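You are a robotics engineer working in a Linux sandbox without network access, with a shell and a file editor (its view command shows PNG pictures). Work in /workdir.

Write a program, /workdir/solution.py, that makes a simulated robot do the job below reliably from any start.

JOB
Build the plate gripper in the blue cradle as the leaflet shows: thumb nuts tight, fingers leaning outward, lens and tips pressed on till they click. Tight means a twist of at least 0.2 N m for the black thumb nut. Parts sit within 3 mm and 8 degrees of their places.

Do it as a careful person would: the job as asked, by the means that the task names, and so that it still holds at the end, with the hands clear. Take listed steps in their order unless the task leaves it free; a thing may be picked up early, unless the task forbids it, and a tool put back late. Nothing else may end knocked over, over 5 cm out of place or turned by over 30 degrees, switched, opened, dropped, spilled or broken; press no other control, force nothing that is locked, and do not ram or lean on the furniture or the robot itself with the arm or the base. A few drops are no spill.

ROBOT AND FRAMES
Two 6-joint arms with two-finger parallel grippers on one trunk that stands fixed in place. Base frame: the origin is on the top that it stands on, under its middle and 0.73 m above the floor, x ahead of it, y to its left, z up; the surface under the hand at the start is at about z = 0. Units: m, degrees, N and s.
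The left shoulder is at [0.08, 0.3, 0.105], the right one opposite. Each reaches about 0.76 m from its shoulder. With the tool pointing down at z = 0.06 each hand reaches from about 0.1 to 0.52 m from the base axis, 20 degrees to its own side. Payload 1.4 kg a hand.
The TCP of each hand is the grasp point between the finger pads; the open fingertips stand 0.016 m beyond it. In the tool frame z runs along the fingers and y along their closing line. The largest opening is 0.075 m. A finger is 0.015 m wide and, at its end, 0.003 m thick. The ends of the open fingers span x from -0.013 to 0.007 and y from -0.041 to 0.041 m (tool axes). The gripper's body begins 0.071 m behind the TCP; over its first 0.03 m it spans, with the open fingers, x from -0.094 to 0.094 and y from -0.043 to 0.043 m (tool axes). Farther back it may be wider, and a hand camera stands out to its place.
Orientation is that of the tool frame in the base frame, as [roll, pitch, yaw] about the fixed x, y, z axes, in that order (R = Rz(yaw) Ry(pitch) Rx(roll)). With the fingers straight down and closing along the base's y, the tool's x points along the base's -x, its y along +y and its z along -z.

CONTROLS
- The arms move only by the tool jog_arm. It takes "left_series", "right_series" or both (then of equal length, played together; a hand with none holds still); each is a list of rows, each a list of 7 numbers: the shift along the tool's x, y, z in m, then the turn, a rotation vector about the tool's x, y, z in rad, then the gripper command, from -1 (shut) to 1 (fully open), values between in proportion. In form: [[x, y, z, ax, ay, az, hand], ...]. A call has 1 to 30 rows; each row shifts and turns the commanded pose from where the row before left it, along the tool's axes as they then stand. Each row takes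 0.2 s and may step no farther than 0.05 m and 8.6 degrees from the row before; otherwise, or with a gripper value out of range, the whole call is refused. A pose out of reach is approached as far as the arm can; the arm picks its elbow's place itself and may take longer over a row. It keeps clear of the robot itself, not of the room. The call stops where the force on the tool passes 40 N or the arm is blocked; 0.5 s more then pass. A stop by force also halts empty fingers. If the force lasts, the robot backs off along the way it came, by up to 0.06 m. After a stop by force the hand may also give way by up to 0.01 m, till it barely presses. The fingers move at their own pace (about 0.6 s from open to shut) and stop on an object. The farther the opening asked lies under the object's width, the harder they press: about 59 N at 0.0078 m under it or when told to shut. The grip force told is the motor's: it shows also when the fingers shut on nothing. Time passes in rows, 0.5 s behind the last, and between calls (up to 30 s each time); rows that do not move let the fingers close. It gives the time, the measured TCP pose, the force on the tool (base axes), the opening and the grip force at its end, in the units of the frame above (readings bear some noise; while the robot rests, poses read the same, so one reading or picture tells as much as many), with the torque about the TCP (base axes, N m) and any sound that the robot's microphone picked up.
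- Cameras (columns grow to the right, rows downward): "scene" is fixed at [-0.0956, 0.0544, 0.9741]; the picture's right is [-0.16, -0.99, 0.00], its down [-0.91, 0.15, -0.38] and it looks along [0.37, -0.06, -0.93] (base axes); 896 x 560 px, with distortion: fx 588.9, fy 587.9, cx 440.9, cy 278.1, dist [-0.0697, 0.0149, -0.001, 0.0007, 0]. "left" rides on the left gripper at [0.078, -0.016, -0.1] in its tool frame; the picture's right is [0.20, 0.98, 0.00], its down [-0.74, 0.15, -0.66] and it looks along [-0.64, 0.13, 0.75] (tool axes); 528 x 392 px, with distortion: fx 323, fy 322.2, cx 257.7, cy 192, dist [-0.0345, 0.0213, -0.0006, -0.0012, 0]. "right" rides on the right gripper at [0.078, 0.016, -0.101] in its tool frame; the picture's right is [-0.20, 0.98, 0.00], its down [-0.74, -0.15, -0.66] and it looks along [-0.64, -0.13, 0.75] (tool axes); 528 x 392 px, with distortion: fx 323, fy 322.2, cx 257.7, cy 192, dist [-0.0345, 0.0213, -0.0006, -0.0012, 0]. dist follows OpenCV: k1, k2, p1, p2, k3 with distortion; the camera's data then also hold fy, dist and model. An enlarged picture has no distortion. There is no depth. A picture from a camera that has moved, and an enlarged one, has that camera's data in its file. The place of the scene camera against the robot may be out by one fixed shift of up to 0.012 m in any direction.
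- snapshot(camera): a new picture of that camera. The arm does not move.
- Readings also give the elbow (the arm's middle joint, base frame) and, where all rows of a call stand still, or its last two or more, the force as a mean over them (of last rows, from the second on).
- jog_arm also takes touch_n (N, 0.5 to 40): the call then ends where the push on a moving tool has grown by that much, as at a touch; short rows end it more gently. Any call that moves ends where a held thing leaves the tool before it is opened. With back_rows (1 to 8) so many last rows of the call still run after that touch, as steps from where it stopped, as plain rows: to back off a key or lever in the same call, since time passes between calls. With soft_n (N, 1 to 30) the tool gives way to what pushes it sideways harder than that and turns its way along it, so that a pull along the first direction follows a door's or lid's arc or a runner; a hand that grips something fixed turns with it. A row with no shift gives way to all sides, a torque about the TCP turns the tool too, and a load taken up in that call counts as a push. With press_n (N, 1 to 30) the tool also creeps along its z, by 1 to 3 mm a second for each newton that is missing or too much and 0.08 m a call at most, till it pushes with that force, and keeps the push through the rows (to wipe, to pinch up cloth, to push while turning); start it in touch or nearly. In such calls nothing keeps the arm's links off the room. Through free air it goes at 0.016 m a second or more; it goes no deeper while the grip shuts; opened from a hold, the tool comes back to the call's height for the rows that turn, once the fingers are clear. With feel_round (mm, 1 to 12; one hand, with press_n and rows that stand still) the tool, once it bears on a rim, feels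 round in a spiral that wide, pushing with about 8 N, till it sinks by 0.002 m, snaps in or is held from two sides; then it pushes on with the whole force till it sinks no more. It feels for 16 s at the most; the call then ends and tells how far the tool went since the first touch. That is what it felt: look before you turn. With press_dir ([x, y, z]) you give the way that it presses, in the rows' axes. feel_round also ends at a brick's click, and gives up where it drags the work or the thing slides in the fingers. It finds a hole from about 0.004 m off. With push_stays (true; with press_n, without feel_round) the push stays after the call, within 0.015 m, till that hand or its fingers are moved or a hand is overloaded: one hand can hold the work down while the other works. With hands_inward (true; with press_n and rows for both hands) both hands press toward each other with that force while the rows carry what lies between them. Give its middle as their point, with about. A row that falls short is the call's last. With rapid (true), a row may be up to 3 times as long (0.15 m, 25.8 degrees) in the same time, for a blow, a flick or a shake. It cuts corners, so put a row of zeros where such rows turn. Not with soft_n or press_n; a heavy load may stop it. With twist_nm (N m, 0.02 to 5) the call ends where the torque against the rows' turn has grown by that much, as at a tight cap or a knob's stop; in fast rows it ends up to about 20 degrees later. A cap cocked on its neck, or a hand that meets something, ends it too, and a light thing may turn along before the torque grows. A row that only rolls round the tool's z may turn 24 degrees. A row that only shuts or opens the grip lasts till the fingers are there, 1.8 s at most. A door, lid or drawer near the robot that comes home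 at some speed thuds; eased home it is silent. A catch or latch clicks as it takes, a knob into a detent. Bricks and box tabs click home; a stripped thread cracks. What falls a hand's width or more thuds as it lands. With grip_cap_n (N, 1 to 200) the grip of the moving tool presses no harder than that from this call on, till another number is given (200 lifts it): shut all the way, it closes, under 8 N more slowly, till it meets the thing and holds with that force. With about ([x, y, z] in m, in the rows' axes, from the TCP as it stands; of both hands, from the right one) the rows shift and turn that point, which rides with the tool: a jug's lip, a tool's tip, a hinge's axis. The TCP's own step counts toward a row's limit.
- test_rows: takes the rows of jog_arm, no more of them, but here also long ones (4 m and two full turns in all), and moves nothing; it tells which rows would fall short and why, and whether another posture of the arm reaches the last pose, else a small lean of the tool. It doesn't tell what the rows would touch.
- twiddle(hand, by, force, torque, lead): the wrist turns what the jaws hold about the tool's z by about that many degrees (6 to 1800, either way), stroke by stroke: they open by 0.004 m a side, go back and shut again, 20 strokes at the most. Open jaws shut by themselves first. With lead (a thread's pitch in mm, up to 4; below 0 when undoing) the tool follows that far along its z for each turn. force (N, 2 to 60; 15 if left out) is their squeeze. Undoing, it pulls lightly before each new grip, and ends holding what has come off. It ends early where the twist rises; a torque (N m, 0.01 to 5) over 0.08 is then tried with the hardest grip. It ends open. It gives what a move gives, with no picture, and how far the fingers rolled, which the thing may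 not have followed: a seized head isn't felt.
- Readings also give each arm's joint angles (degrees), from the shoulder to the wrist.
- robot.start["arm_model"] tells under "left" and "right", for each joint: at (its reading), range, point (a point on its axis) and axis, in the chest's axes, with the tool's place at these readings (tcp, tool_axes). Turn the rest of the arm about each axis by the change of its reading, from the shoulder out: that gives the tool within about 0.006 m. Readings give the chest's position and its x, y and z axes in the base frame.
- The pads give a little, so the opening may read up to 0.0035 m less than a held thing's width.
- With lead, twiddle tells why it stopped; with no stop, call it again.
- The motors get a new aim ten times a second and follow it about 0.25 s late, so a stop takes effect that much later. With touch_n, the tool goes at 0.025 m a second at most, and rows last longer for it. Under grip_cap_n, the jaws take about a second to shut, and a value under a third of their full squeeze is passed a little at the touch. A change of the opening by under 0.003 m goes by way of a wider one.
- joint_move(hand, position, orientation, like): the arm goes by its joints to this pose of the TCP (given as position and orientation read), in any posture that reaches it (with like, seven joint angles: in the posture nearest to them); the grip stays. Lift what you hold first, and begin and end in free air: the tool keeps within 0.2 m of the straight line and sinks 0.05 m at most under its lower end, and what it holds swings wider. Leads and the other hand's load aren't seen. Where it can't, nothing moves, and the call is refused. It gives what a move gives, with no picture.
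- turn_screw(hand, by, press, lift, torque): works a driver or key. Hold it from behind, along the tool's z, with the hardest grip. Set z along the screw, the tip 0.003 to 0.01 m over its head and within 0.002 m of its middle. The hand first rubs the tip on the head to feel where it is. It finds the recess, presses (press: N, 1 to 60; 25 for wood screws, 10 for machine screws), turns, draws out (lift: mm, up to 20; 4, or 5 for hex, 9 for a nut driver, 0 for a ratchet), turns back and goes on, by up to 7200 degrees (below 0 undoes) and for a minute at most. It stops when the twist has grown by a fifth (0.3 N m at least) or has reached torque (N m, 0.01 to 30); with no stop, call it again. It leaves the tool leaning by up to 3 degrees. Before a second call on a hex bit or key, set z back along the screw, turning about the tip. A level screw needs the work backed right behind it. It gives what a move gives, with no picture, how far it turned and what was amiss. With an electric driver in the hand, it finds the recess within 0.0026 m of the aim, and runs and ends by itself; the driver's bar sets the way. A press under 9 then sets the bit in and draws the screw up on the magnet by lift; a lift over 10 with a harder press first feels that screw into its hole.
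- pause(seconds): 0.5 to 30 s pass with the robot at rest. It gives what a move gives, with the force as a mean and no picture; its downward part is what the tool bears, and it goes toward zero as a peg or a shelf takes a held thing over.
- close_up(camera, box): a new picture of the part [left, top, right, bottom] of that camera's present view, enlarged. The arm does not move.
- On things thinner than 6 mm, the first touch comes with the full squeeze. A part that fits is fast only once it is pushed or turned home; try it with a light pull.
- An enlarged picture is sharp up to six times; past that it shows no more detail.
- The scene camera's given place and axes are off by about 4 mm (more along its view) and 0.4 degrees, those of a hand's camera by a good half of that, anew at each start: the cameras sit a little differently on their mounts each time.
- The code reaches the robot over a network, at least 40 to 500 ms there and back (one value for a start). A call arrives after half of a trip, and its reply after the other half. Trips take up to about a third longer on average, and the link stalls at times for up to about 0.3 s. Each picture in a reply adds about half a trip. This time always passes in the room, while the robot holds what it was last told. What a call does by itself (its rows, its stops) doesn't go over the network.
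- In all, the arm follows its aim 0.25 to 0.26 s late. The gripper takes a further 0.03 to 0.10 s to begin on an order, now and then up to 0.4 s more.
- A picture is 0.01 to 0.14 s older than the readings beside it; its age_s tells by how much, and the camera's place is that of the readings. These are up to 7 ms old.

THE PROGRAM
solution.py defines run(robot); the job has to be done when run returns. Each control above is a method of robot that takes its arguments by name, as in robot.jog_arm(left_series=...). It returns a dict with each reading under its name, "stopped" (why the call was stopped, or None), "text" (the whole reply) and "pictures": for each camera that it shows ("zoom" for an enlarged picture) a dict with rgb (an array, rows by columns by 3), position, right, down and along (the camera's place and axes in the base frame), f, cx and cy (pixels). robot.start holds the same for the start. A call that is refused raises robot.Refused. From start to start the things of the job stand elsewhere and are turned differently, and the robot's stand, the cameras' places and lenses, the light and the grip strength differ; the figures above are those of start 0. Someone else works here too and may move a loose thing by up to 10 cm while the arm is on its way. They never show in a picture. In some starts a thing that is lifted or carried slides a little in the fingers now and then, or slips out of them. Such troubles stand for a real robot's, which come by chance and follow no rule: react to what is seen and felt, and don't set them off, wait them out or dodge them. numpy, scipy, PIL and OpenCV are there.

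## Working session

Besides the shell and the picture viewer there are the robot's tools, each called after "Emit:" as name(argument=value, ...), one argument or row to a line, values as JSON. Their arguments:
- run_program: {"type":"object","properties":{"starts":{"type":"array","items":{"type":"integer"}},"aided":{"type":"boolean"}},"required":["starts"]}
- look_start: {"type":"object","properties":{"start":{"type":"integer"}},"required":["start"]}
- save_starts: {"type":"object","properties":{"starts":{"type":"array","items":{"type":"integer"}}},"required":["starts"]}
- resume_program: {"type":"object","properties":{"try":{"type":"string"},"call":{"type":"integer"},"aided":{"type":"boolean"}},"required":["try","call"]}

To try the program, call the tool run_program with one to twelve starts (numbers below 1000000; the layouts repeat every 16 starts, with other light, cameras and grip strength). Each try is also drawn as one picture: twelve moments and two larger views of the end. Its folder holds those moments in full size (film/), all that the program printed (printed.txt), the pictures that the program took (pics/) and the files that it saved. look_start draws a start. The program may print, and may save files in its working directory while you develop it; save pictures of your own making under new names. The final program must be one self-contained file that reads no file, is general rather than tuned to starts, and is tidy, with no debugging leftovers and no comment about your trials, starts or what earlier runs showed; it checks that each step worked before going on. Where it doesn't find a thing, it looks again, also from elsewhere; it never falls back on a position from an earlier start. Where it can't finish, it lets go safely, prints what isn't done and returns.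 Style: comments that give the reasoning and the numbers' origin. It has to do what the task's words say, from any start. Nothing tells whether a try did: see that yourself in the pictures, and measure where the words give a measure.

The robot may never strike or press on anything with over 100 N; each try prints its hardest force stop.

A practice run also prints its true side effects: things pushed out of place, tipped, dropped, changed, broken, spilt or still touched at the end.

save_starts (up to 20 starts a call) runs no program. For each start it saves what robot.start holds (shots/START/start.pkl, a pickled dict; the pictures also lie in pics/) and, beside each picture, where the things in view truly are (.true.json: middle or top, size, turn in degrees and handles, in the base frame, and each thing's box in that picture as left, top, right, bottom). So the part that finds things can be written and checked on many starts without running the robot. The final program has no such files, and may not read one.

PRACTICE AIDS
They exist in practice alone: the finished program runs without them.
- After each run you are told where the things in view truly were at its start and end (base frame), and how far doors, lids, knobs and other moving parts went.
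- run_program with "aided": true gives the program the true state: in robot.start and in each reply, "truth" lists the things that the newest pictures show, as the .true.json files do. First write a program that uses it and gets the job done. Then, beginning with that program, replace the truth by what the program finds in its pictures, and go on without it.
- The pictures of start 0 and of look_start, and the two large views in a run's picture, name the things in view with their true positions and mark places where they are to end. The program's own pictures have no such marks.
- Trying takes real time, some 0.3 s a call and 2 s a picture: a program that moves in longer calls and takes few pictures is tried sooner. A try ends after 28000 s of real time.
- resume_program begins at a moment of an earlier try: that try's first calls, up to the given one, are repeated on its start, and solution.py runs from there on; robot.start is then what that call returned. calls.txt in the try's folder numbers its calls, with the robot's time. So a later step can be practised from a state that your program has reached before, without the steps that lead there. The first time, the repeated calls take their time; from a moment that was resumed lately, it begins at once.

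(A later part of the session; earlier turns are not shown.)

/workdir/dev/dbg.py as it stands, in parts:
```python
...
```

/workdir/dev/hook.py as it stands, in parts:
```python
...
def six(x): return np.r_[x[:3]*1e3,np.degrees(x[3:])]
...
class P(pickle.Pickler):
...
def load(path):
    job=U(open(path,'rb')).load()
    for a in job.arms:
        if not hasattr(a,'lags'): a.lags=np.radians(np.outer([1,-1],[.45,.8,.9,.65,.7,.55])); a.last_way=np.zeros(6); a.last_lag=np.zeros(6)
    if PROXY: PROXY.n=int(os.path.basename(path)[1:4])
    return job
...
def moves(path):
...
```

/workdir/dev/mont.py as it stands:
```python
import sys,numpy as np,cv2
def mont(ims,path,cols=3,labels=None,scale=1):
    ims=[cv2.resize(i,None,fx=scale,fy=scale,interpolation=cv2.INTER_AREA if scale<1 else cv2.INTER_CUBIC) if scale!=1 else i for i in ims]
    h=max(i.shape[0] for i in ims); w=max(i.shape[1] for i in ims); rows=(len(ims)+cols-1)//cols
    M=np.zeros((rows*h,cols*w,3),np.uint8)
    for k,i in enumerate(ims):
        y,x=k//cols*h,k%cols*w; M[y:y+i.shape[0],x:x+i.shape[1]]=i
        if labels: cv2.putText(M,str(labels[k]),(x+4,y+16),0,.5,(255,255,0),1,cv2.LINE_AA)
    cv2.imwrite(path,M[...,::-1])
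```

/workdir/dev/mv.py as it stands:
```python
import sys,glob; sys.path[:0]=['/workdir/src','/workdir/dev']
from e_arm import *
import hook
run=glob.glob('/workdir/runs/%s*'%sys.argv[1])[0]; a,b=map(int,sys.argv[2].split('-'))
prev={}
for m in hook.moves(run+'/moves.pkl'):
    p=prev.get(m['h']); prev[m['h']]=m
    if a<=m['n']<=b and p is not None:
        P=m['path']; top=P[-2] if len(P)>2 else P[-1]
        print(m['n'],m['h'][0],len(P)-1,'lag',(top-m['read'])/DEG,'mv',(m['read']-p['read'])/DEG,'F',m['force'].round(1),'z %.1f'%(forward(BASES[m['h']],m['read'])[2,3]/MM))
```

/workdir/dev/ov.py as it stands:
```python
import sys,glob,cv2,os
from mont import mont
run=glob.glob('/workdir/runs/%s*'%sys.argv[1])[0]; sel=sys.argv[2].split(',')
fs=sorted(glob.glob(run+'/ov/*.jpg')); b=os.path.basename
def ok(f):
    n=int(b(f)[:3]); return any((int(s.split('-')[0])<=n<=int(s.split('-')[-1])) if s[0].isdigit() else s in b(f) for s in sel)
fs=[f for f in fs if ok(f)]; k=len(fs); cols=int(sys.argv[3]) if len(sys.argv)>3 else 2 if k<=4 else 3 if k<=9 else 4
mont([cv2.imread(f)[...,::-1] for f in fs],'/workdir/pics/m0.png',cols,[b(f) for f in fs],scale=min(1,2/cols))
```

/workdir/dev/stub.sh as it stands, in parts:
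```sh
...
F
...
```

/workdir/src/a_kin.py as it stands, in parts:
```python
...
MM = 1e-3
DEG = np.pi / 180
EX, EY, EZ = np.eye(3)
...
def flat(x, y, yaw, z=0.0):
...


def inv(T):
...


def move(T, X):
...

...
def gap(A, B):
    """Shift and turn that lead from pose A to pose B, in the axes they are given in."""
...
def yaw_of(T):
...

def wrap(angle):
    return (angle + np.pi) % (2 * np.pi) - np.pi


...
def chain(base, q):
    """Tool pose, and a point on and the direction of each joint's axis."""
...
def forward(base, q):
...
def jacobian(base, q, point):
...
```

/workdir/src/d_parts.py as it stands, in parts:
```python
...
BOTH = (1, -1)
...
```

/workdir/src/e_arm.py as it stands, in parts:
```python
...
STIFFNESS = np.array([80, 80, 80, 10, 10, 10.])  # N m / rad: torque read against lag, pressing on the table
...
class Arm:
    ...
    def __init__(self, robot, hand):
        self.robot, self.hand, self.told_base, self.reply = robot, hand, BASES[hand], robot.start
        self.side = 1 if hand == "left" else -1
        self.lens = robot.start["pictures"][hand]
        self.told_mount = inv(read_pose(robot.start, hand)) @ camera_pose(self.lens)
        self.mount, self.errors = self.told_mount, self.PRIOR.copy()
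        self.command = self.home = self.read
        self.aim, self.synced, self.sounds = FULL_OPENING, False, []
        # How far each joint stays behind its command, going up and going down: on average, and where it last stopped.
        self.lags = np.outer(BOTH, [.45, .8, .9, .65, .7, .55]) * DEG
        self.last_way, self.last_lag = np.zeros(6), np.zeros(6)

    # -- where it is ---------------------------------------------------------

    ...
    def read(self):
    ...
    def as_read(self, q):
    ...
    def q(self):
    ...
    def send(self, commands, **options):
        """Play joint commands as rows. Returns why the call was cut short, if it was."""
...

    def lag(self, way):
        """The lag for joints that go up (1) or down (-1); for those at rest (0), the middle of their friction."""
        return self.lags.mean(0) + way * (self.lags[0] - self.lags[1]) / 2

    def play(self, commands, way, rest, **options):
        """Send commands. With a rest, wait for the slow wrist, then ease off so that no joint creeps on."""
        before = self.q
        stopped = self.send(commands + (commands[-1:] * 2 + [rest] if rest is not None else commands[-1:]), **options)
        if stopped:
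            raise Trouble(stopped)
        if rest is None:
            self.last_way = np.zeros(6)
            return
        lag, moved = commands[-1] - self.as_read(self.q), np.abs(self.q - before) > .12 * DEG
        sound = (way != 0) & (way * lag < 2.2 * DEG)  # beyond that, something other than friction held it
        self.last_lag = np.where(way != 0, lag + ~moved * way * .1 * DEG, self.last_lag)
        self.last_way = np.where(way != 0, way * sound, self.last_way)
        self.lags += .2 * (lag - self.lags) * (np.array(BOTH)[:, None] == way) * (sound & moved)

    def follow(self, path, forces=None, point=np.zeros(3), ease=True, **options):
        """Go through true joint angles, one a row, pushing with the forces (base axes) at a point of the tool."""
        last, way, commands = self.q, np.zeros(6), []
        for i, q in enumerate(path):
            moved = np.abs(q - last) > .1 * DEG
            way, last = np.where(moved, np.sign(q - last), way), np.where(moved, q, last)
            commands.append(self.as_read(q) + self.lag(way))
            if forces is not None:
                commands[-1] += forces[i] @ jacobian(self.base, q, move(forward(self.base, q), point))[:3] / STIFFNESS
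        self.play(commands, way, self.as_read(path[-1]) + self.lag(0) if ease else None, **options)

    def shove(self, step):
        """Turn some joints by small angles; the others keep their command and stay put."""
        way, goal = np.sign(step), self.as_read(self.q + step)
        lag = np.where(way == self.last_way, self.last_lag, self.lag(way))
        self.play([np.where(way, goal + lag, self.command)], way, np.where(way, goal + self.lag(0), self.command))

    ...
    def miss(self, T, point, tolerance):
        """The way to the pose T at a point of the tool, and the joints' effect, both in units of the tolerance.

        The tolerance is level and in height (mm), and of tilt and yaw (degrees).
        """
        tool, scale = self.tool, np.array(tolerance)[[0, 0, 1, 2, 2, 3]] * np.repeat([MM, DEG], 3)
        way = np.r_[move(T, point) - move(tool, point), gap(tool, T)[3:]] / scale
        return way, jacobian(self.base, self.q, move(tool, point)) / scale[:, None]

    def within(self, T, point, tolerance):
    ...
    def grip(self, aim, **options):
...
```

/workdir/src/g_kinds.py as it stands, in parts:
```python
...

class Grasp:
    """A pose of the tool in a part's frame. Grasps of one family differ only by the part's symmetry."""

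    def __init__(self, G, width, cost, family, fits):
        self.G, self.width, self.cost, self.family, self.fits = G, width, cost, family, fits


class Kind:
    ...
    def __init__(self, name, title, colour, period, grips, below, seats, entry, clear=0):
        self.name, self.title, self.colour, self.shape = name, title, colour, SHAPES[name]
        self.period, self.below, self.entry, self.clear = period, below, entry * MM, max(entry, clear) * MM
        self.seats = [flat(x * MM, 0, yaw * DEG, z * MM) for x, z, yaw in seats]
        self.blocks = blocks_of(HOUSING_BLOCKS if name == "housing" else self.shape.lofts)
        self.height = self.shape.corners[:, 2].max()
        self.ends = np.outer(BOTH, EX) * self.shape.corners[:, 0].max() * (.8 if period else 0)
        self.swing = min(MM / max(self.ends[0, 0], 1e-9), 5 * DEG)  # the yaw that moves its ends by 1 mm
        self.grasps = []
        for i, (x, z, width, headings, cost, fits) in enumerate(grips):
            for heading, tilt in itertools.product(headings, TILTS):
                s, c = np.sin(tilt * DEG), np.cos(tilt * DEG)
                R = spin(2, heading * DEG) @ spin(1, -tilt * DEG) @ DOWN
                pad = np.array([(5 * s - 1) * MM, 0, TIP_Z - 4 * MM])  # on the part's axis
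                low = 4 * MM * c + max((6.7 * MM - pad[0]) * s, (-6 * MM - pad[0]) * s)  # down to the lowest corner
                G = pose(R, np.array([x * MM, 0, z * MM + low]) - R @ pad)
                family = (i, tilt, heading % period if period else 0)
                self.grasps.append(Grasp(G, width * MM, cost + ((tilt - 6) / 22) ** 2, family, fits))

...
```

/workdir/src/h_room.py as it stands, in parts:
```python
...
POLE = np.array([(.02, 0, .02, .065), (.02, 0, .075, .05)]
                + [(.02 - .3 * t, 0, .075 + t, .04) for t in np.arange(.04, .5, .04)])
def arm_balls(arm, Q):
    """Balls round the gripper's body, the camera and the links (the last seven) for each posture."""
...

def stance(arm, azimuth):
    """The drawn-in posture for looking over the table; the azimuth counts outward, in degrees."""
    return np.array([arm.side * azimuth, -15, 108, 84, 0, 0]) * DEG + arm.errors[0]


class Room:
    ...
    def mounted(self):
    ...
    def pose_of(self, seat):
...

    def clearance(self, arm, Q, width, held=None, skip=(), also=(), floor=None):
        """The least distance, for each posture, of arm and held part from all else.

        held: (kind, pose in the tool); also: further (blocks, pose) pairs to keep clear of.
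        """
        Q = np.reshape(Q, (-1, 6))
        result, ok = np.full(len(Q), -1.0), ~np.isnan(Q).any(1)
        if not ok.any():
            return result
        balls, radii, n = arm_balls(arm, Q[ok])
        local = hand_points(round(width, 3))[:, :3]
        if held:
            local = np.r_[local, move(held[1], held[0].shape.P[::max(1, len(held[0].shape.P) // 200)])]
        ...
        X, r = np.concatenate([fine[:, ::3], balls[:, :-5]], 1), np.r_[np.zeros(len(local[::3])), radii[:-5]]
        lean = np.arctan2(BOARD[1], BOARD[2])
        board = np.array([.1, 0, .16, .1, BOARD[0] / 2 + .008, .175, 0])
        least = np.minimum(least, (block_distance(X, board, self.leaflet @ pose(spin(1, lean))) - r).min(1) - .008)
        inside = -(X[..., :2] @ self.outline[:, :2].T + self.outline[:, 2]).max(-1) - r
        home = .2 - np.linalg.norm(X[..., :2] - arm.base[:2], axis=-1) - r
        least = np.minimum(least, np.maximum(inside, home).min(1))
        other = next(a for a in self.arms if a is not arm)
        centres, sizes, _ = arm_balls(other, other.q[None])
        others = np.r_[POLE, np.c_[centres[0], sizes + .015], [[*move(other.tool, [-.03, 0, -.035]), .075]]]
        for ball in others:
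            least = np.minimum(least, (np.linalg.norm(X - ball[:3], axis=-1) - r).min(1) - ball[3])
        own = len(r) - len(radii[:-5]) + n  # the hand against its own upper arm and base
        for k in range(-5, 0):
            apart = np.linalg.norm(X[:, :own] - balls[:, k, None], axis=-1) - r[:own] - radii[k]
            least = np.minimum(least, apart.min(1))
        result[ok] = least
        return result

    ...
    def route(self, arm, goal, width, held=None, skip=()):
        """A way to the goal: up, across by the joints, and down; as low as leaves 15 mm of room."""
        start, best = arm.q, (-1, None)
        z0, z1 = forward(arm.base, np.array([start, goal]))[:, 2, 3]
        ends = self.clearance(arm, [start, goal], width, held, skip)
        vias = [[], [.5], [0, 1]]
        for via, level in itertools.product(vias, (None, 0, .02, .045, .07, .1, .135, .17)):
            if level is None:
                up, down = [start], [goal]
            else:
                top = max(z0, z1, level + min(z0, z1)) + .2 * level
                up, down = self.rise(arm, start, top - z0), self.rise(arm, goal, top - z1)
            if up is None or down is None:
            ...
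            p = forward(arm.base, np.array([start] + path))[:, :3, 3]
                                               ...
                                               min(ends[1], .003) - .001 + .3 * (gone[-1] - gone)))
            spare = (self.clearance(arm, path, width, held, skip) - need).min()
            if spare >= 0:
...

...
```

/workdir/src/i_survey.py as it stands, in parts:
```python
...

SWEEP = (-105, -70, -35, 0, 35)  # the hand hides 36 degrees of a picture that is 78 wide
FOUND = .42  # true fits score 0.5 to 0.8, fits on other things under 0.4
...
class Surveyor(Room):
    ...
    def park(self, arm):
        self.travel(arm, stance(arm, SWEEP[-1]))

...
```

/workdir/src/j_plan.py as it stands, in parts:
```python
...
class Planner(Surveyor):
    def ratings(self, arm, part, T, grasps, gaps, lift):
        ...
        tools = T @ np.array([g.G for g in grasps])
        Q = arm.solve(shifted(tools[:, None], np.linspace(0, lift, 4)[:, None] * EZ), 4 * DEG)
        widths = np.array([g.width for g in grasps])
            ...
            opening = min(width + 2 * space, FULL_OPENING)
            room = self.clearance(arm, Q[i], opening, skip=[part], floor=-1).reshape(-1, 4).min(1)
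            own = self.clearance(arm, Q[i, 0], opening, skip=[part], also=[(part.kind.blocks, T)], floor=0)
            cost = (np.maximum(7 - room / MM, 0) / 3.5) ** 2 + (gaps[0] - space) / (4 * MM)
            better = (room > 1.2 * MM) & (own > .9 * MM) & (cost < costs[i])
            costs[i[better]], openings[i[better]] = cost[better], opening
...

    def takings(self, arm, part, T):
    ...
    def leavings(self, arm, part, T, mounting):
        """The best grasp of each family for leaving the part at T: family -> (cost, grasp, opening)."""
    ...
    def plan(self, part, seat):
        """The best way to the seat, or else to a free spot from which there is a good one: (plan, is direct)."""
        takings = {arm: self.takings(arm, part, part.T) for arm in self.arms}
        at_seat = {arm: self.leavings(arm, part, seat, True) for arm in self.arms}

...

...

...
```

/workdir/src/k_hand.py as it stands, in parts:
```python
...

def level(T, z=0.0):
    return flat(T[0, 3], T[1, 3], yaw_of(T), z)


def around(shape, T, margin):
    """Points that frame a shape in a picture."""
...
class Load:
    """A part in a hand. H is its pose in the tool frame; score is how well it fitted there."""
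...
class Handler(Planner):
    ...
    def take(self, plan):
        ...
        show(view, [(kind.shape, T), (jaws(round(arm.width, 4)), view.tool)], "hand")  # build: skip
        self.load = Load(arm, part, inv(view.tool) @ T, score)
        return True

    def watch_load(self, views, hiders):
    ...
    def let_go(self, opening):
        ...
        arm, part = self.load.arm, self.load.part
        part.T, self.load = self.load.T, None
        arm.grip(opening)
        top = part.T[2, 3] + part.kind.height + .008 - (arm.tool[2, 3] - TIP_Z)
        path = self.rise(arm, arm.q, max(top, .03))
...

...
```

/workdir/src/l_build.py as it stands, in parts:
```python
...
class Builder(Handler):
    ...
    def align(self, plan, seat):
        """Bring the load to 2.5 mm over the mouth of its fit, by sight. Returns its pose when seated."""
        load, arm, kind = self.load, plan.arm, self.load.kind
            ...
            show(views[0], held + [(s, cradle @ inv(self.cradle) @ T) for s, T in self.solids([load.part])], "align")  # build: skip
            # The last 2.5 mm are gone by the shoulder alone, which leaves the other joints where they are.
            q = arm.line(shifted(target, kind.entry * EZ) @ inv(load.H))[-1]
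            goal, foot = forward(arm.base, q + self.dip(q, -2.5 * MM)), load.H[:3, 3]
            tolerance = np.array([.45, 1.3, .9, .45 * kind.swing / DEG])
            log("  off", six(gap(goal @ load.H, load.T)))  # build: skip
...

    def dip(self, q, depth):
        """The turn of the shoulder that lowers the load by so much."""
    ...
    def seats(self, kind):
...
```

```bash
cd /workdir; python dev/mv.py 018 64-124 | cut -c1-170;  python dev/mv.py 018 186-195 | cut -c1-170
```

```text
65 r 2 lag [ 0.34  1.4  -1.21 -0.57  0.81  0.58] mv [-0.1   0.09 -0.05  0.02  0.05 -0.09] F [ 0.2 -3.2 -1.2] z 88.2
68 r 8 lag [-0.46  1.51  0.52 -0.51 -0.78 -0.14] mv [-0.11  0.03  4.42 -4.66 -0.16  0.14] F [-0.4  0.6  0.1] z 68.5
69 r 10 lag [-0.13  1.29  0.98 -0.94 -0.05 -0.61] mv [ 0.1   0.62  6.1  -6.6  -0.03 -0.08] F [-0.2  0.6  0.7] z 37.2
70 r 4 lag [-0.13  1.37  0.15 -1.01  0.86 -0.03] mv [ 0.01  0.54 -0.06 -0.17  0.23 -0.02] F [-0.5 -1.5  0.8] z 33.6
71 r 1 lag [-0.15  0.24  0.08 -0.05  0.14 -0.05] mv [ 0.02 -0.07  0.07  0.    0.    0.02] F [-0.4 -1.1  1. ] z 33.8
73 r 30 lag [-0.45 -1.48  0.8  -1.04 -1.06 -0.82] mv [ -36.96  -33.1    27.86    6.75  -25.84 -109.38] F [ 0.8  2.4 -0.7] z 115.7
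74 r 8 lag [-0.16  0.87  0.39 -0.9  -0.63 -0.43] mv [ -0.29   0.87  11.65 -12.71  -0.42  -0.38] F [-0.4 -0.1 -2.1] z 60.7
77 r 4 lag [ 0.07  0.47 -0.39 -1.18 -0.99  0.  ] mv [ 0.2   0.95 -0.13 -1.02 -0.24  0.12] F [-0.1  0.3 -2.8] z 56.6
78 r 4 lag [ 0.08 -1.21 -0.32 -0.38 -0.37 -0.74] mv [-0.01  0.04 -0.07  0.08  0.03 -0.5 ] F [-1.  -0.7 -1.7] z 56.7
79 r 4 lag [ 0.12 -1.62 -0.38 -0.32 -0.33 -0.71] mv [-0.05 -0.06  0.06 -0.06 -0.04 -0.33] F [-0.6  0.5 -2.2] z 56.7
80 r 4 lag [ 0.16 -1.59 -0.37 -0.32 -0.96  0.04] mv [-0.04 -0.46 -0.01 -0.01 -0.17  0.04] F [ 0.7  0.  -0.9] z 58.9
81 r 4 lag [ 0.12  0.19 -0.42 -0.28  0.05  0.81] mv [ 0.04 -0.01  0.05 -0.03 -0.   -0.06] F [ 0.   0.2 -0.3] z 58.7
83 r 4 lag [ 0.1   1.08 -0.36 -0.36 -0.02  0.09] mv [ 0.02  0.94 -0.06  0.07  0.07  0.14] F [-0.5  1.2  1.1] z 54.6
84 r 25 lag [ 0.14  0.33  0.06  1.79 -0.62 -0.1 ] mv [ 0.6   0.66  1.4  -2.46  0.65  1.9 ] F [ 1.1  0.3 -1.7] z 45.4
85 r 3 lag [-0.02  0.15  0.11  0.08  0.05 -0.07] mv [-0.06  0.05 -0.04 -0.16 -0.02  0.07] F [ 0.5 -0.6 -0.8] z 45.3
86 r 17 lag [-0.24 -0.61  1.32  0.99  1.02 -0.39] mv [-0.34 -0.84  2.09 -2.29 -0.14 -0.94] F [3.5 1.7 2.9] z 40.4
87 r 3 lag [-0.04  0.24  0.01  0.    0.2   0.04] mv [ 0.21 -0.04  0.05 -0.04 -0.22  0.  ] F [0.1 0.1 1.2] z 40.4
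88 r 1 lag [-0.02  0.25 -0.01  0.    0.2   0.05] mv [-0.02 -0.01  0.01  0.   -0.   -0.02] F [0.4 0.4 0.3] z 40.4
89 r 11 lag [-0.03 -0.77 -1.68  0.98 -0.01 -0.06] mv [ 0.07 -2.13 -5.92  8.27 -0.03  0.03] F [-1.1  0.4 -0.1] z 76.0
92 r 25 lag [-0.44 -1.07 -0.65  0.34  0.66  0.88] mv [-69.06 -21.29   0.48  22.26  13.84  54.79] F [-1.5  0.  -1.5] z 163.2
96 l 5 lag [-0.02  0.68  0.97 -1.03  0.65  0.43] mv [ 0.01  0.35  1.7  -2.55  0.48  0.39] F [-0.2 -0.7  0. ] z 58.9
97 l 10 lag [ 0.14  0.83  0.85 -0.79  0.06 -0.54] mv [-0.15  2.31  5.7  -8.35 -0.13 -0.16] F [-0.4  1.   0.1] z 24.6
98 l 4 lag [ 0.05  0.88 -0.05 -0.5  -0.77 -0.07] mv [ 0.09  0.19 -0.01 -0.43 -0.13  0.08] F [-0.2 -0.6  0.6] z 23.7
99 l 4 lag [ 0.07  0.03 -0.07  0.67 -0.08 -0.57] mv [-0.02  0.    0.02  0.29  0.01 -0.11] F [-1.3  0.3  0.1] z 23.7
100 l 1 lag [ 0.08  0.02 -0.06 -0.05 -0.18 -0.03] mv [-0.01  0.01 -0.01  0.03  0.1  -0.01] F [-0.6  0.5 -0.1] z 23.7
102 l 26 lag [-0.66  0.44  0.78 -1.03 -0.7  -0.53] mv [-53.95  -1.63  -2.62   4.78  -0.37  -1.33] F [ 0.3  0.3 -3.2] z 42.1
104 l 10 lag [-0.52  0.75  1.25 -1.3  -0.8   0.03] mv [-0.28  1.26  2.82 -4.8  -0.04 -0.1 ] F [0.  0.3 0.2] z 24.6
105 l 1 lag [ 0.02 -0.02  0.37 -0.57 -0.11 -0.03] mv [-0.04  0.01 -0.01  0.    0.01  0.06] F [ 0.8 -0.5  0.6] z 24.6
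106 l 11 lag [-0.19 -0.86 -0.97  0.49  0.01 -0.04] mv [ 0.14 -2.68 -6.34  9.34  0.03  0.05] F [-0.4 -0.8  0.6] z 63.3
107 l 7 lag [ 0.54 -1.16  1.21 -1.16  0.93  0.53] mv [ 1.07 -7.12  5.99 -6.52  1.99  0.93] F [ 0.1 -0.6 -0.8] z 67.5
110 l 5 lag [-0.03  1.02  0.77 -1.02  0.72 -0.81] mv [-0.02 -0.08  2.35 -2.63  0.19 -0.04] F [-0.4 -0.3 -0.8] z 57.9
111 l 10 lag [ 0.06  0.96  0.87 -0.93 -0.06 -0.81] mv [-0.09  2.61  5.48 -8.29  0.05 -0.  ] F [-0.6  0.6 -0.2] z 24.9
112 l 4 lag [-0.03  1.31 -0.08 -0.96 -0.67 -0.94] mv [ 0.09  0.04  0.02 -0.12 -0.24 -0.2 ] F [-0.8 -0.4  0.4] z 24.7
113 l 4 lag [ 0.04  1.06 -0.02 -0.25  0.69  0.06] mv [-0.07  0.67 -0.06  0.06  0.23 -0.03] F [ 0.2 -0.6 -0.2] z 22.1
114 l 4 lag [ 0.06 -1.   -0.06 -0.17 -0.73  0.09] mv [-0.01 -0.2   0.04 -0.08 -0.15 -0.03] F [ 0.5 -0.9 -0.2] z 22.8
115 l 1 lag [-0.01 -0.11 -0.09 -0.14  0.09  0.12] mv [ 0.07 -0.03  0.03 -0.03 -0.1  -0.03] F [ 0.4 -0.6 -0.1] z 22.8
117 l 17 lag [-0.62  1.23 -2.81  0.91  0.8   0.42] mv [ -3.65  39.81 -71.4   33.61   2.93  11.3 ] F [-1.7  4.  -4.9] z 99.3
119 l 8 lag [ 0.45  0.02 -0.56 -0.25  1.01  0.61] mv [  6.07  10.52 -15.     5.58   1.84   5.95] F [-0.8  2.6 -4.2] z 84.7
121 l 4 lag [-0.   -1.03 -0.45 -0.97  1.02  0.61] mv [-0.06 -0.16  0.82 -0.8   0.35  0.12] F [ 1.  -1.1 -1.6] z 82.4
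122 l 4 lag [-0.01 -1.61 -0.5  -1.16 -0.66 -0.02] mv [ 0.01 -0.    0.04 -0.47 -0.32 -0.05] F [-0.2  1.4 -3.9] z 82.3
123 l 4 lag [ 0.03 -2.4   0.23 -1.6   0.87 -0.02] mv [-0.04  0.09 -0.72  0.19  0.05  0.01] F [ 0.9 -3.1 -1.5] z 84.8
124 l 5 lag [-0.65 -1.48  0.93 -1.22 -0.62 -0.12] mv [-0.05 -2.06  6.8  -5.05 -0.5   0.01] F [ 0.9 -0.3 -2.3] z 71.4
186 l 4 lag [-0.07 -2.43 -0.11  1.22  1.54 -0.18] mv [-0.07  0.13 -0.25  0.2  -0.07 -0.06] F [ 0.   3.5 -4.9] z 71.1
187 l 4 lag [-0.13 -2.09 -0.33 -0.2   1.95 -0.23] mv [ 0.06 -0.14  0.22 -0.16  0.06  0.05] F [-0.9  0.7 -3.8] z 71.2
188 l 4 lag [-0.13 -2.62 -0.3  -0.23  2.54 -1.53] mv [ 0.    0.   -0.03  0.03  0.    0.  ] F [-0.1  1.3 -4.5] z 71.3
189 l 4 lag [-0.14 -1.78 -0.36 -0.21  0.58 -0.21] mv [ 0.01 -0.03  0.06 -0.02  0.    0.01] F [-0.1  0.3 -2.2] z 71.3
190 l 25 lag [-0.62  2.22  0.84  0.46 -0.5  -0.87] mv [-0.26  1.21 -0.93  0.6  -0.68 -0.05] F [2.2 1.  6.7] z 65.8
191 l 3 lag [ 0.01 -0.38  0.68 -0.45  0.25  0.  ] mv [ 0.06  0.15 -0.47  0.23  0.04 -0.05] F [-0.3  1.4 -0.6] z 66.7
192 l 1 lag [ 0.   -0.23  0.39 -0.24  0.2   0.01] mv [ 0.01 -0.16  0.29 -0.21  0.05 -0.  ] F [-0.5  1.2 -0.6] z 66.7
193 l 11 lag [-0.07 -1.44  0.1  -0.68  0.08 -0.21] mv [ 0.02 -0.59 -7.74  6.47  0.03  0.07] F [ 2.7 -2.6  0.1] z 105.1
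```

```bash
cd /workdir; cat > dev/fr.py <<'E'
import sys,glob; sys.path[:0]=['/workdir/src','/workdir/dev']
from e_arm import *
import hook
for f in sorted(glob.glob('/workdir/runs/0*/moves.pkl')):
    prev={}; D={}
    for m in hook.moves(f):
        p=prev.get(m['h']); prev[m['h']]=m; P=m['path']
        if p is None or len(P)<5 or m['stopped'] or np.abs(P[-2]-P[-3]).max()>1e-9 or .01<m['width']<.053 and m['width']<p['width']+.0005 and abs(m['width']-.028)<.002 or abs(m['width']-.052)<.002: continue
        lag=(P[-2]-m['read'])/DEG; mv=(m['read']-p['read'])/DEG
        T,pts,ax=chain(BASES[m['h']],m['read']); lev=-np.cross(ax,pts[5]+.06*T[:3,2]-pts)[:,2]
        for j in range(6):
            if abs(mv[j])>.4 and lag[j]*mv[j]>0: D.setdefault((m['h'],j),[]).append((np.sign(mv[j]),lev[j] if j else lev[1],lag[j]))
    if not D: continue
    print(f[14:-10])
    for k in sorted(D):
        d=np.array(D[k])
        if len(d)<8 or k[1] not in(0,1,2,3): continue
        s=''
        for w in(1,-1):
            e=d[d[:,0]==w]
            if len(e)>3:
                b,a=np.polyfit(e[:,1]-e[:,1].mean(),e[:,2],1); s+='  n%2d lev %.2f±%.2f lag %5.2f slope %5.1f res %.2f |'%(len(e),e[:,1].mean(),e[:,1].std(),a,b,np.std(e[:,2]-a-b*(e[:,1]-e[:,1].mean())))
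        print(' ',k[0][0],k[1]+1,s)
E
python dev/fr.py
```

```text
015_start0
018_start0
```

```bash
cd /workdir/dev; cat > d4.py <<'E'
from t0 import *
from l_build import *
job=hook.load('/workdir/runs/018_start0/s195_housing.pkl')
for p in job.mounted(): print(p.kind.name,six(gap(job.cradle,p.T)))
kind=KINDS['disc']; seat=job.seats(kind)[0]; T=job.pose_of(seat); part=[p for p in job.parts if p.kind is kind][0]
print(part.T[:3,3],[(a.hand,forward(a.base,a.q)[:3,3]) for a in job.arms])
for arm in job.arms:
    print(arm.hand,job.takings(arm,part,part.T)[0].min(),{k:round(v[0],1) for k,v in job.leavings(arm,part,T,True).items()})
E
python d4.py
```

```text
housing [-0.27 -0.81 42.   -0.04 -0.18 -0.01]
motor [-0.57 -0.07  8.   -0.07  0.05  0.39]
[ 0.41  0.09 -0.  ] [('left', array([ 0.3 , -0.12,  0.1 ])), ('right', array([ 0.19, -0.41,  0.16]))]
left inf {(0, 16, 60): np.float64(3.8), (0, 40, 105): np.float64(5.7), (0, -12, 90): np.float64(3.9), (0, 48, 90): np.float64(6.8), (0, 40, 90): np.float64(5.4), (0, 40, 75): np.float64(5.3), (0, 32, 90): np.float64(4.3), (0, 32, 75): np.float64(4.2), (0, 24, 90): np.float64(3.5), (0, 24, 75): np.float64(3.4), (0, 16, 75): np.float64(3.0)}
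right inf {}
```

```bash
cd /workdir; python - <<'E'
import re
def sub(f,a,b,n=1):
    s=open(f).read(); assert s.count(a)>=1,(f,a); open(f,'w').write(s.replace(a,b) if n==0 else s.replace(a,b,n))
f='src/h_room.py'
sub(f,'def clearance(self, arm, Q, width, held=None, skip=(), also=(), floor=None):','def clearance(self, arm, Q, width, held=None, skip=(), also=(), floor=None, now=False):')
sub(f,'''also: further (blocks, pose) pairs to keep clear of.
''','''also: further (blocks, pose) pairs to keep clear of. The other
        arm is taken as it stands now, or else as parked.
''')
sub(f,'''        centres, sizes, _ = arm_balls(other, other.q[None])
        others = np.r_[POLE, np.c_[centres[0], sizes + .015], [[*move(other.tool, [-.03, 0, -.035]), .075]]]
''','''        q = other.q if now else stance(other, PARKED)
        centres, sizes, _ = arm_balls(other, q[None])
        fingers = move(forward(other.base, q), [-.03, 0, -.035])
        others = np.r_[POLE, np.c_[centres[0], sizes + .015], [[*fingers, .075]]]
''')
sub(f,'ends = self.clearance(arm, [start, goal], width, held, skip)','ends = self.clearance(arm, [start, goal], width, held, skip, now=True)')
sub(f,'(self.clearance(arm, path, width, held, skip) - need)','(self.clearance(arm, path, width, held, skip, now=True) - need)')
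sub(f,'def stance(arm, azimuth):','PARKED = 35\n\n\ndef stance(arm, azimuth):')
f='src/i_survey.py'
sub(f,'SWEEP = (-105, -70, -35, 0, 35)','SWEEP = (-105, -70, -35, 0, PARKED)')
sub(f,'stance(arm, SWEEP[-1])','stance(arm, PARKED)')
f='src/j_plan.py'
sub(f,'''np.linspace(0, lift, 4)[:, None] * EZ), 4 * DEG)''','''np.r_[0, np.linspace(.004, lift, 4)][:, None] * EZ), 4 * DEG)''')
sub(f,'''self.clearance(arm, Q[i], opening, skip=[part], floor=-1).reshape(-1, 4).min(1)''','''self.clearance(arm, Q[i, 1:], opening, skip=[part], floor=-1).reshape(-1, 4).min(1)''')
sub(f,'''(np.maximum(7 - room / MM, 0) / 3.5) ** 2''','''(np.maximum(6 - room / MM, 0) / 3) ** 2''')
sub(f,'(own > .9 * MM)','(own > .7 * MM)')
sub(f,'takings = {arm: self.takings(arm, part, part.T) for arm in self.arms}','takings = {arm: self.takings(arm, part, level(part.T)) for arm in self.arms}')
sub('src/k_hand.py','''def level(T, z=0.0):
    return flat(T[0, 3], T[1, 3], yaw_of(T), z)


''','')
sub('src/a_kin.py','''def wrap(angle):''','''def level(T, z=0.0):
    return flat(T[0, 3], T[1, 3], yaw_of(T), z)


def wrap(angle):''')
f='src/e_arm.py'
sub(f,'''        self.last_way, self.last_lag = np.zeros(6), np.zeros(6)
''','''        self.last_way, self.last_lag = np.zeros(6), np.zeros(6)
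        self.weight, self.burden = 0.0, np.zeros(3)  # of what it holds, and where that lies in the tool frame
''')
sub(f,'''    def lag(self, way):''','''    def pushing(self, q, force, point):
        """How far the commands must lead the joints for a force (base axes) at a point of the tool."""
        return force @ jacobian(self.base, q, move(forward(self.base, q), point))[:3] / STIFFNESS

    def holding(self, q):
        """The command that would hold a posture if there were no friction."""
        return self.as_read(q) + self.pushing(q, self.weight * EZ, self.burden)

    def lag(self, way):''')
sub(f,'''        lag, moved = commands[-1] - self.as_read(self.q), np.abs(self.q - before) > .12 * DEG
        sound = (way != 0) & (way * lag < 2.2 * DEG)  # beyond that, something other than friction held it
        self.last_lag = np.where(way != 0, lag + ~moved * way * .1 * DEG, self.last_lag)
        self.last_way = np.where(way != 0, way * sound, self.last_way)
        self.lags += .2 * (lag - self.lags) * (np.array(BOTH)[:, None] == way) * (sound & moved)
''','''        lag, moved = commands[-1] - self.holding(self.q), np.abs(self.q - before) > .12 * DEG
        most = way * self.lag(way) + 1.3 * DEG  # beyond that, something other than friction holds the joint
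        self.last_lag = np.where(way != 0, way * np.minimum(way * lag + ~moved * .1 * DEG, most), self.last_lag)
        self.last_way = np.where(way != 0, way, self.last_way)
        self.lags += .2 * (lag - self.lags) * (np.array(BOTH)[:, None] == way) * (moved & (way * lag < most))
''')
sub(f,'''            commands.append(self.as_read(q) + self.lag(way))
            if forces is not None:
                commands[-1] += forces[i] @ jacobian(self.base, q, move(forward(self.base, q), point))[:3] / STIFFNESS
        self.play(commands, way, self.as_read(path[-1]) + self.lag(0) if ease else None, **options)
''','''            commands.append(self.holding(q) + self.lag(way) + (0 if forces is None else self.pushing(q, forces[i], point)))
        self.play(commands, way, self.holding(path[-1]) + self.lag(0) if ease else None, **options)
''')
sub(f,'way, goal = np.sign(step), self.as_read(self.q + step)','way, goal = np.sign(step), self.holding(self.q + step)')
sub(f,'''        The tolerance is level and in height (mm), and of tilt and yaw (degrees).
        """
        tool, scale = self.tool, np.array(tolerance)[[0, 0, 1, 2, 2, 3]] * np.repeat([MM, DEG], 3)
        way = np.r_[move(T, point) - move(tool, point), gap(tool, T)[3:]] / scale
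        return way, jacobian(self.base, self.q, move(tool, point)) / scale[:, None]
''','''        The tolerance is level and in height (mm), and of tilt and yaw (degrees). All but the height count as
        they will be when the shoulder has put the height right.
        """
        tool, scale = self.tool, np.array(tolerance)[[0, 0, 1, 2, 2, 3]] * np.repeat([MM, DEG], 3)
        way = np.r_[move(T, point) - move(tool, point), gap(tool, T)[3:]]
        J, rest = jacobian(self.base, self.q, move(tool, point)), np.eye(6)
        rest[:, 2] -= J[:, 1] / J[2, 1] - np.eye(6)[2]
        return rest @ way / scale, rest @ J / scale[:, None]
''')
f='src/g_kinds.py'
sub(f,'''        self.height = self''','''        self.weight = WEIGHTS.get(name, 0.0)
        self.height = self''')
sub(f,'''

class Grasp:''','''WEIGHTS = {"motor": 1.6, "housing": 3.5, "cover": 1.4}  # N, by the wrist's reading; the rest weigh too little to matter


class Grasp:''')
f='src/k_hand.py'
sub(f,'''        self.load = Load(arm, part, inv(view.tool) @ T, score)
''','''        self.load = Load(arm, part, inv(view.tool) @ T, score)
        arm.weight, arm.burden = kind.weight, move(self.load.H, kind.shape.centre)
''')
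sub(f,'''        part.T, self.load = self.load.T, None
        arm.grip(opening)
''','''        part.T, self.load, arm.weight = self.load.T, None, 0.0
        arm.aim = opening
        arm.send([arm.holding(arm.q) + arm.lag(0)] * 2)
''')
f='src/l_build.py'
sub(f,'Bring the load to 2.5 mm over','Bring the load to 4 mm over')
sub(f,'The last 2.5 mm','The last 4 mm')
sub(f,'self.dip(q, -2.5 * MM)','self.dip(q, -4 * MM)')
sub(f,'[.45, 1.3, .9, .45','[.45, 2, .9, .45')
sub('dev/hook.py',"    if PROXY: PROXY.n=","        if not hasattr(a,'weight'): a.weight=0.; a.burden=np.zeros(3)\n    if PROXY: PROXY.n=")
E
cat > dev/sub.py <<'E'
def sub(f,a,b,n=1):
    f='/workdir/src/'+[x for x in __import__('os').listdir('/workdir/src') if x.startswith(f) and x.endswith('.py')][0] if len(f)==1 else f
    s=open(f).read(); assert s.count(a)>=1,(f,a); open(f,'w').write(s.replace(a,b) if n==0 else s.replace(a,b,n))
E
cd dev; python d4.py | cut -c1-400; cd ..; dev/stub.sh 018_start0/s195_housing.pkl nut
```

```text
housing [-0.27 -0.81 42.   -0.04 -0.18 -0.01]
motor [-0.57 -0.07  8.   -0.07  0.05  0.39]
[ 0.41  0.09 -0.  ] [('left', array([ 0.3 , -0.12,  0.1 ])), ('right', array([ 0.19, -0.41,  0.16]))]
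left 0.09223144486020178 {(0, 16, 60): np.float64(3.4), (0, 48, 105): np.float64(5.9), (0, 48, 75): np.float64(5.2), (0, -12, 90): np.float64(1.9), (0, 40, 105): np.float64(3.5), (0, 48, 90): np.float64(4.6), (0, 40, 90): np.float64(3.2), (0, 40, 75): np.float64(3.1), (0, 32, 90): np.float64(2.1), (0, 24, 75): np.float64(1.3), (0, 32, 75): np.float64(2.0), (0, 24, 90): np.float64(1.3), (0, 16, 75)
right 0.7756864530338251 {(0, 16, 60): np.float64(3.1), (0, 48, 105): np.float64(4.9), (0, 48, 75): np.float64(4.9), (0, 40, 75): np.float64(2.7), (0, 48, 90): np.float64(3.9), (0, 24, 75): np.float64(0.9), (0, 32, 75): np.float64(1.6), (0, 24, 105): np.float64(0.9), (0, 8, 105): np.float64(0.2), (0, 40, 90): np.float64(2.6), (0, 8, 75): np.float64(0.2), (0, 32, 105): np.float64(1.5), (0, 16, 75):
RESUME='/workdir/runs/018_start0/s195_housing.pkl'
```

Emit:
resume_program(
  try="018_start0",
  call=195,
)

```text
start 0: the program ran to its end; ended at 1017 s after 343 calls; force stops 0; side effects: grip nut0 is still touched; picture: runs/019_start0/film.png
truly, at the start (base frame, m): drive motor middle [0.193, 0.126, 0.025], turned -164.0 degrees; gripper housing middle [0.323, 0.263, 0.02], turned -22.0 degrees; crank disc middle [0.406, 0.086, 0.008], turned 112.0 degrees; gripper cover middle [0.38, -0.088, 0.014], turned -82.0 degrees; jaw slider middle [0.472, -0.058, 0.017], turned -112.0 degrees; gripper finger middle [0.384, -0.281, 0.032], turned 104.0 degrees; jaw slider middle [0.386, -0.221, 0.017], turned -98.0 degrees; gripper finger middle [0.219, -0.21, 0.032], turned 161.0 degrees; lamp lens middle [0.18, -0.316, 0.009], turned 111.0 degrees; black thumb nut middle [0.322, 0.062, 0.008], turned -141.0 degrees; finger tip middle [0.359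, -0.383, 0.009], turned -60.0 degrees; black thumb nut middle [0.441, -0.275, 0.008], turned 70.0 degrees; finger tip middle [0.505, -0.144, 0.009], turned -67.0 degrees; leaflet middle [0.634, -0.12, 0.133], turned -90.0 degrees
truly, at the end (base frame, m): gripper housing middle [0.295, -0.12, 0.062], turned -90.0 degrees; crank disc middle [0.295, -0.12, 0.058], turned 90.0 degrees; gripper cover middle [0.296, -0.121, 0.08], turned -90.0 degrees; jaw slider middle [0.295, -0.144, 0.076], turned -90.0 degrees; gripper finger middle [0.384, -0.281, 0.032], turned 104.0 degrees; jaw slider middle [0.295, -0.097, 0.076], turned 90.0 degrees; gripper finger middle [0.219, -0.21, 0.032], turned 161.0 degrees; lamp lens middle [0.18, -0.316, 0.009], turned 111.0 degrees; black thumb nut middle [0.297, -0.045, 0.09], turned -157.0 degrees; finger tip middle [0.359, -0.383, 0.009], turned -60.0 degrees; black thumb nut middle [0.441, -0.275, 0.008], turned 70.0 degrees; leaflet middle [0.634, -0.12, 0.133], turned -90.0 degrees; standard vial middle [0.285, -0.74, 0.033], turned -90.0 degrees; tool module middle [0.26, -0.821, 0.021], turned -84.0 degrees
ild.py", line 140, in mount
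    if kind.name in hook.STOP: raise SystemExit  # build: skip
                               ^^^^^^^^^^^^^^^^
SystemExit

calls 538 sim 1017.2 real 884 cpu 53
```

```bash
cd /workdir; grep -v trim runs/019_start0/log.txt | grep -v -e below -e ' load' -e 'assembly' | cut -c1-130 | head -100; cd dev; python ov.py 019 inspect,530-540 3
```

```text
195 0 plan disc left (0, 16, 75) True 0.87 46.00 39.00
198 403 locate disc [-0.21  0.29  0.1  -0.04  0.12 -0.47] 0.71
207 422 at grasp [ 0.13 -0.34  0.75  0.01 -0.41 -0.1 ] [-0.2  1.2 -0.2]
208 423 gripped 30.40 32.00 58.80
209 423 in hand [-0.39  0.31 -0.17  0.1   0.02 -0.08] 0.69
212 430   off [-2.46  0.3   0.25  0.8   0.49  0.07]
225 451   off [-0.27  0.43 -1.7   1.09  0.01  0.83]
226 453   dipped [-0.41  0.16  8.58  1.02 -0.03  0.79] [-2.4  2.4 -2.4] []
227 459   pressed [ 1.99  0.28 -6.79  0.62  0.43 -0.48] [-2.2  2.8  1.7] []
228 460   coned [ 0.9  -0.01  1.61  0.64  0.33 -0.53] [-1.5  3.8 -2.5] []
229 465   pressed [ 0.41  0.08  0.5  -0.16 -0.13  0.52] [ 0.4 -0.5 -1.6] []
230 466   pushed [ 0.89  0.31 -0.28 -0.04 -0.16  0.58] [ 0.83 -0.96 -0.67] []
234 470   inspect [ 0.64 -0.36 -0.37  0.27 -0.06  0.67] 0.71
234 470 plan slider right (0, 8, 0) True 0.17 30.00 23.00
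240 488 locate slider [ 1.94  0.77 -0.4  -0.6   0.18 -0.26] 0.77
243 498 at grasp [ 0.76 -0.22  0.78  0.29 -0.1   0.38] [ 0.9  0.6 -0.1]
244 499 gripped 15.10 16.00 58.70
245 499 in hand [-0.74  0.37  0.21 -0.4   0.06  0.38] 0.74
249 510   off [-0.16 -1.45  4.15 -0.33  0.49 -0.35]
262 531   off [-1.43  1.02  0.02 -0.06  1.45 -0.64]
275 551   off [ 0.46 -0.76 -0.18 -0.65  1.    0.3 ]
288 572   off [-0.4   0.3   0.33 -0.46  1.2   0.52]
301 592   off [ 0.61 -0.65  0.35 -0.8   1.02  1.18]
314 614   dipped [-0.24  0.11  6.36 -0.69  1.24  0.22] [ 0.7 -0.4 -0.3] []
315 620   pressed [ 0.22  0.79 -4.92  0.2   0.4  -0.43] [2.  0.6 1. ] []
316 622   coned [-0.11  2.48  0.32  0.28  0.26 -0.33] [2.2 1.2 1. ] []
320 626   inspect [-0.41  0.7   0.15  0.33  0.33 -0.5 ] 0.74
320 626 plan slider right (0, 16, 180) True 0.62 30.00 23.00
323 632 locate slider [-0.03  0.76  2.04 -0.03  0.12  0.59] 0.75
335 656 at grasp [ 0.4   0.2   0.48  0.35 -0.16 -0.22] [-0.9 -0.8 -0.4]
336 657 gripped 15.10 16.00 59.20
337 657 in hand [ 1.01  0.45 -0.71 -0.3  -0.08  0.  ] 0.65
340 663   off [ 0.43 -0.65  4.76 -0.38  0.74  0.17]
353 684   off [-0.9   2.12 -0.17 -0.51  1.61  0.71]
366 704   off [-0.53  0.35 -0.63 -1.18  1.7  -0.22]
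379 725   off [-1.08  1.37 -0.18 -0.84  1.88 -0.16]
392 745   off [ 0.91 -1.3  -0.63 -1.44  1.49 -0.08]
405 767   dipped [-0.12 -0.02  6.88 -1.08  1.96 -0.37] [-0.5 -0.6  1.9] []
406 773   pressed [-0.49 -0.6   1.82 -0.18  1.03 -0.86] [-2.4  0.6  5. ] []
407 774   coned [-0.3  -1.22  7.4  -0.06  1.04 -0.96] [-1.4 -0.4 -0.3] []
410 776   off [-1.05 -2.54 -1.23 -0.59  1.15 -0.16]
412 779   off [-0.01  0.21 -0.45  0.36  0.97  0.59]
413 782   dipped [0.18 0.01 4.87 0.19 1.42 0.58] [-0.4  0.4  0.3] []
414 786   pressed [ 1.07 -0.49  1.01  0.58  0.21 -0.08] [2.7 1.8 3.3] []
415 788   pushed [0.03 0.85 0.4  0.72 0.38 0.17] [-0.55  1.    1.44] []
419 792   inspect [-0.03 -0.66  0.22  0.43  0.31 -0.33] 0.75
419 792 plan cover right (0, 8, 105) True 0.05 36.00 29.00
422 803 locate cover [ 2.19 -0.06  0.8  -0.13 -0.26 -0.05] 0.72
428 817 at grasp [-0.5   0.25 -0.68 -0.07  0.3  -0.01] [-1.5 -1.4 -0.8]
429 818 gripped 21.10 22.00 58.60
430 818 in hand [ 1.22 -0.4   0.04 -0.06  0.03  0.01] 0.65
432 825   aside [ 0.02 -0.51 -0.24 -0.19  0.3  -0.09] 0.61
434 828   off [ 4.77  1.52 16.49 -0.38  0.03 -0.37]
443 844   off [-0.39 -0.05  0.38 -0.08  0.69  0.34]
444 847   dipped [-0.75  0.25 14.66 -0.29  0.9   0.35] [ 0.2  0.6 -1.1] []
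445 853   pressed [-0.13 -0.85 -9.03 -0.3   0.58 -0.33] [ 2.4  2.  -0.2] []
446 854   coned [ 0.01  0.2   4.61 -0.22  0.51 -0.24] [1.3 1.4 0.2] []
447 858   pressed [-0.11 -0.21  1.61  0.28 -0.3  -0.5 ] [2.5 2.9 2.3] []
448 860   pushed [ 0.16 -0.21  0.82  0.23 -0.4  -0.48] [ 0.19  0.37 -0.56] []
449 864   pressed [ 0.43 -0.4   1.86 -0.09  0.24 -0.43] [-3.6 -1.1  2.8] []
450 866   pushed [ 0.14  0.1   0.85 -0.13  0.12 -0.22] [-0.4  0.1 -1.5] []
454 869   inspect [-0.42 -0.05  1.63  0.01 -1.15  0.12] 0.73
454 869 plan nut left (0, 8, 0) True 0.15 38.60 31.60
458 886 locate nut [-0.16  0.13  2.48 -0.08 -0.03 -0.  ] 0.54
469 906 at grasp [ 0.27 -0.14  0.31 -0.08  0.05  0.38] [0.1 0.1 0.4]
470 908 gripped 23.80 24.60 59.00
471 908 in hand [-0.64  0.29  0.06  0.01  0.06 -0.09] 0.51
474 913   off [-4.33 -0.43  4.13  0.61  0.22 -0.02]
487 935   off [ 0.53 -0.13  0.37  1.27 -0.57 -0.13]
500 956   off [-0.42 -1.14  1.02  1.16 -0.12 -0.03]
513 977   off [ 0.14  0.39  0.24  1.46 -0.17 -1.77]
526 997   off [-0.4   1.19  0.71  1.59  0.05 -1.25]
538 1017 Traceback (most recent call last):
  File "solution.py", line 12, in run
    job.build()
    ~~~~~~~~~^^
  File "/workdir/src/l_build.py", line 159, in build
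    self.mount(kind, seat)
    ~~~~~~~~~~^^^^^^^^^^^^
  File "/workdir/src/l_build.py", line 140, in mount
    if kind.name in hook.STOP: raise SystemExit  # build: skip
                               ^^^^^^^^^^^^^^^^
SystemExit
```

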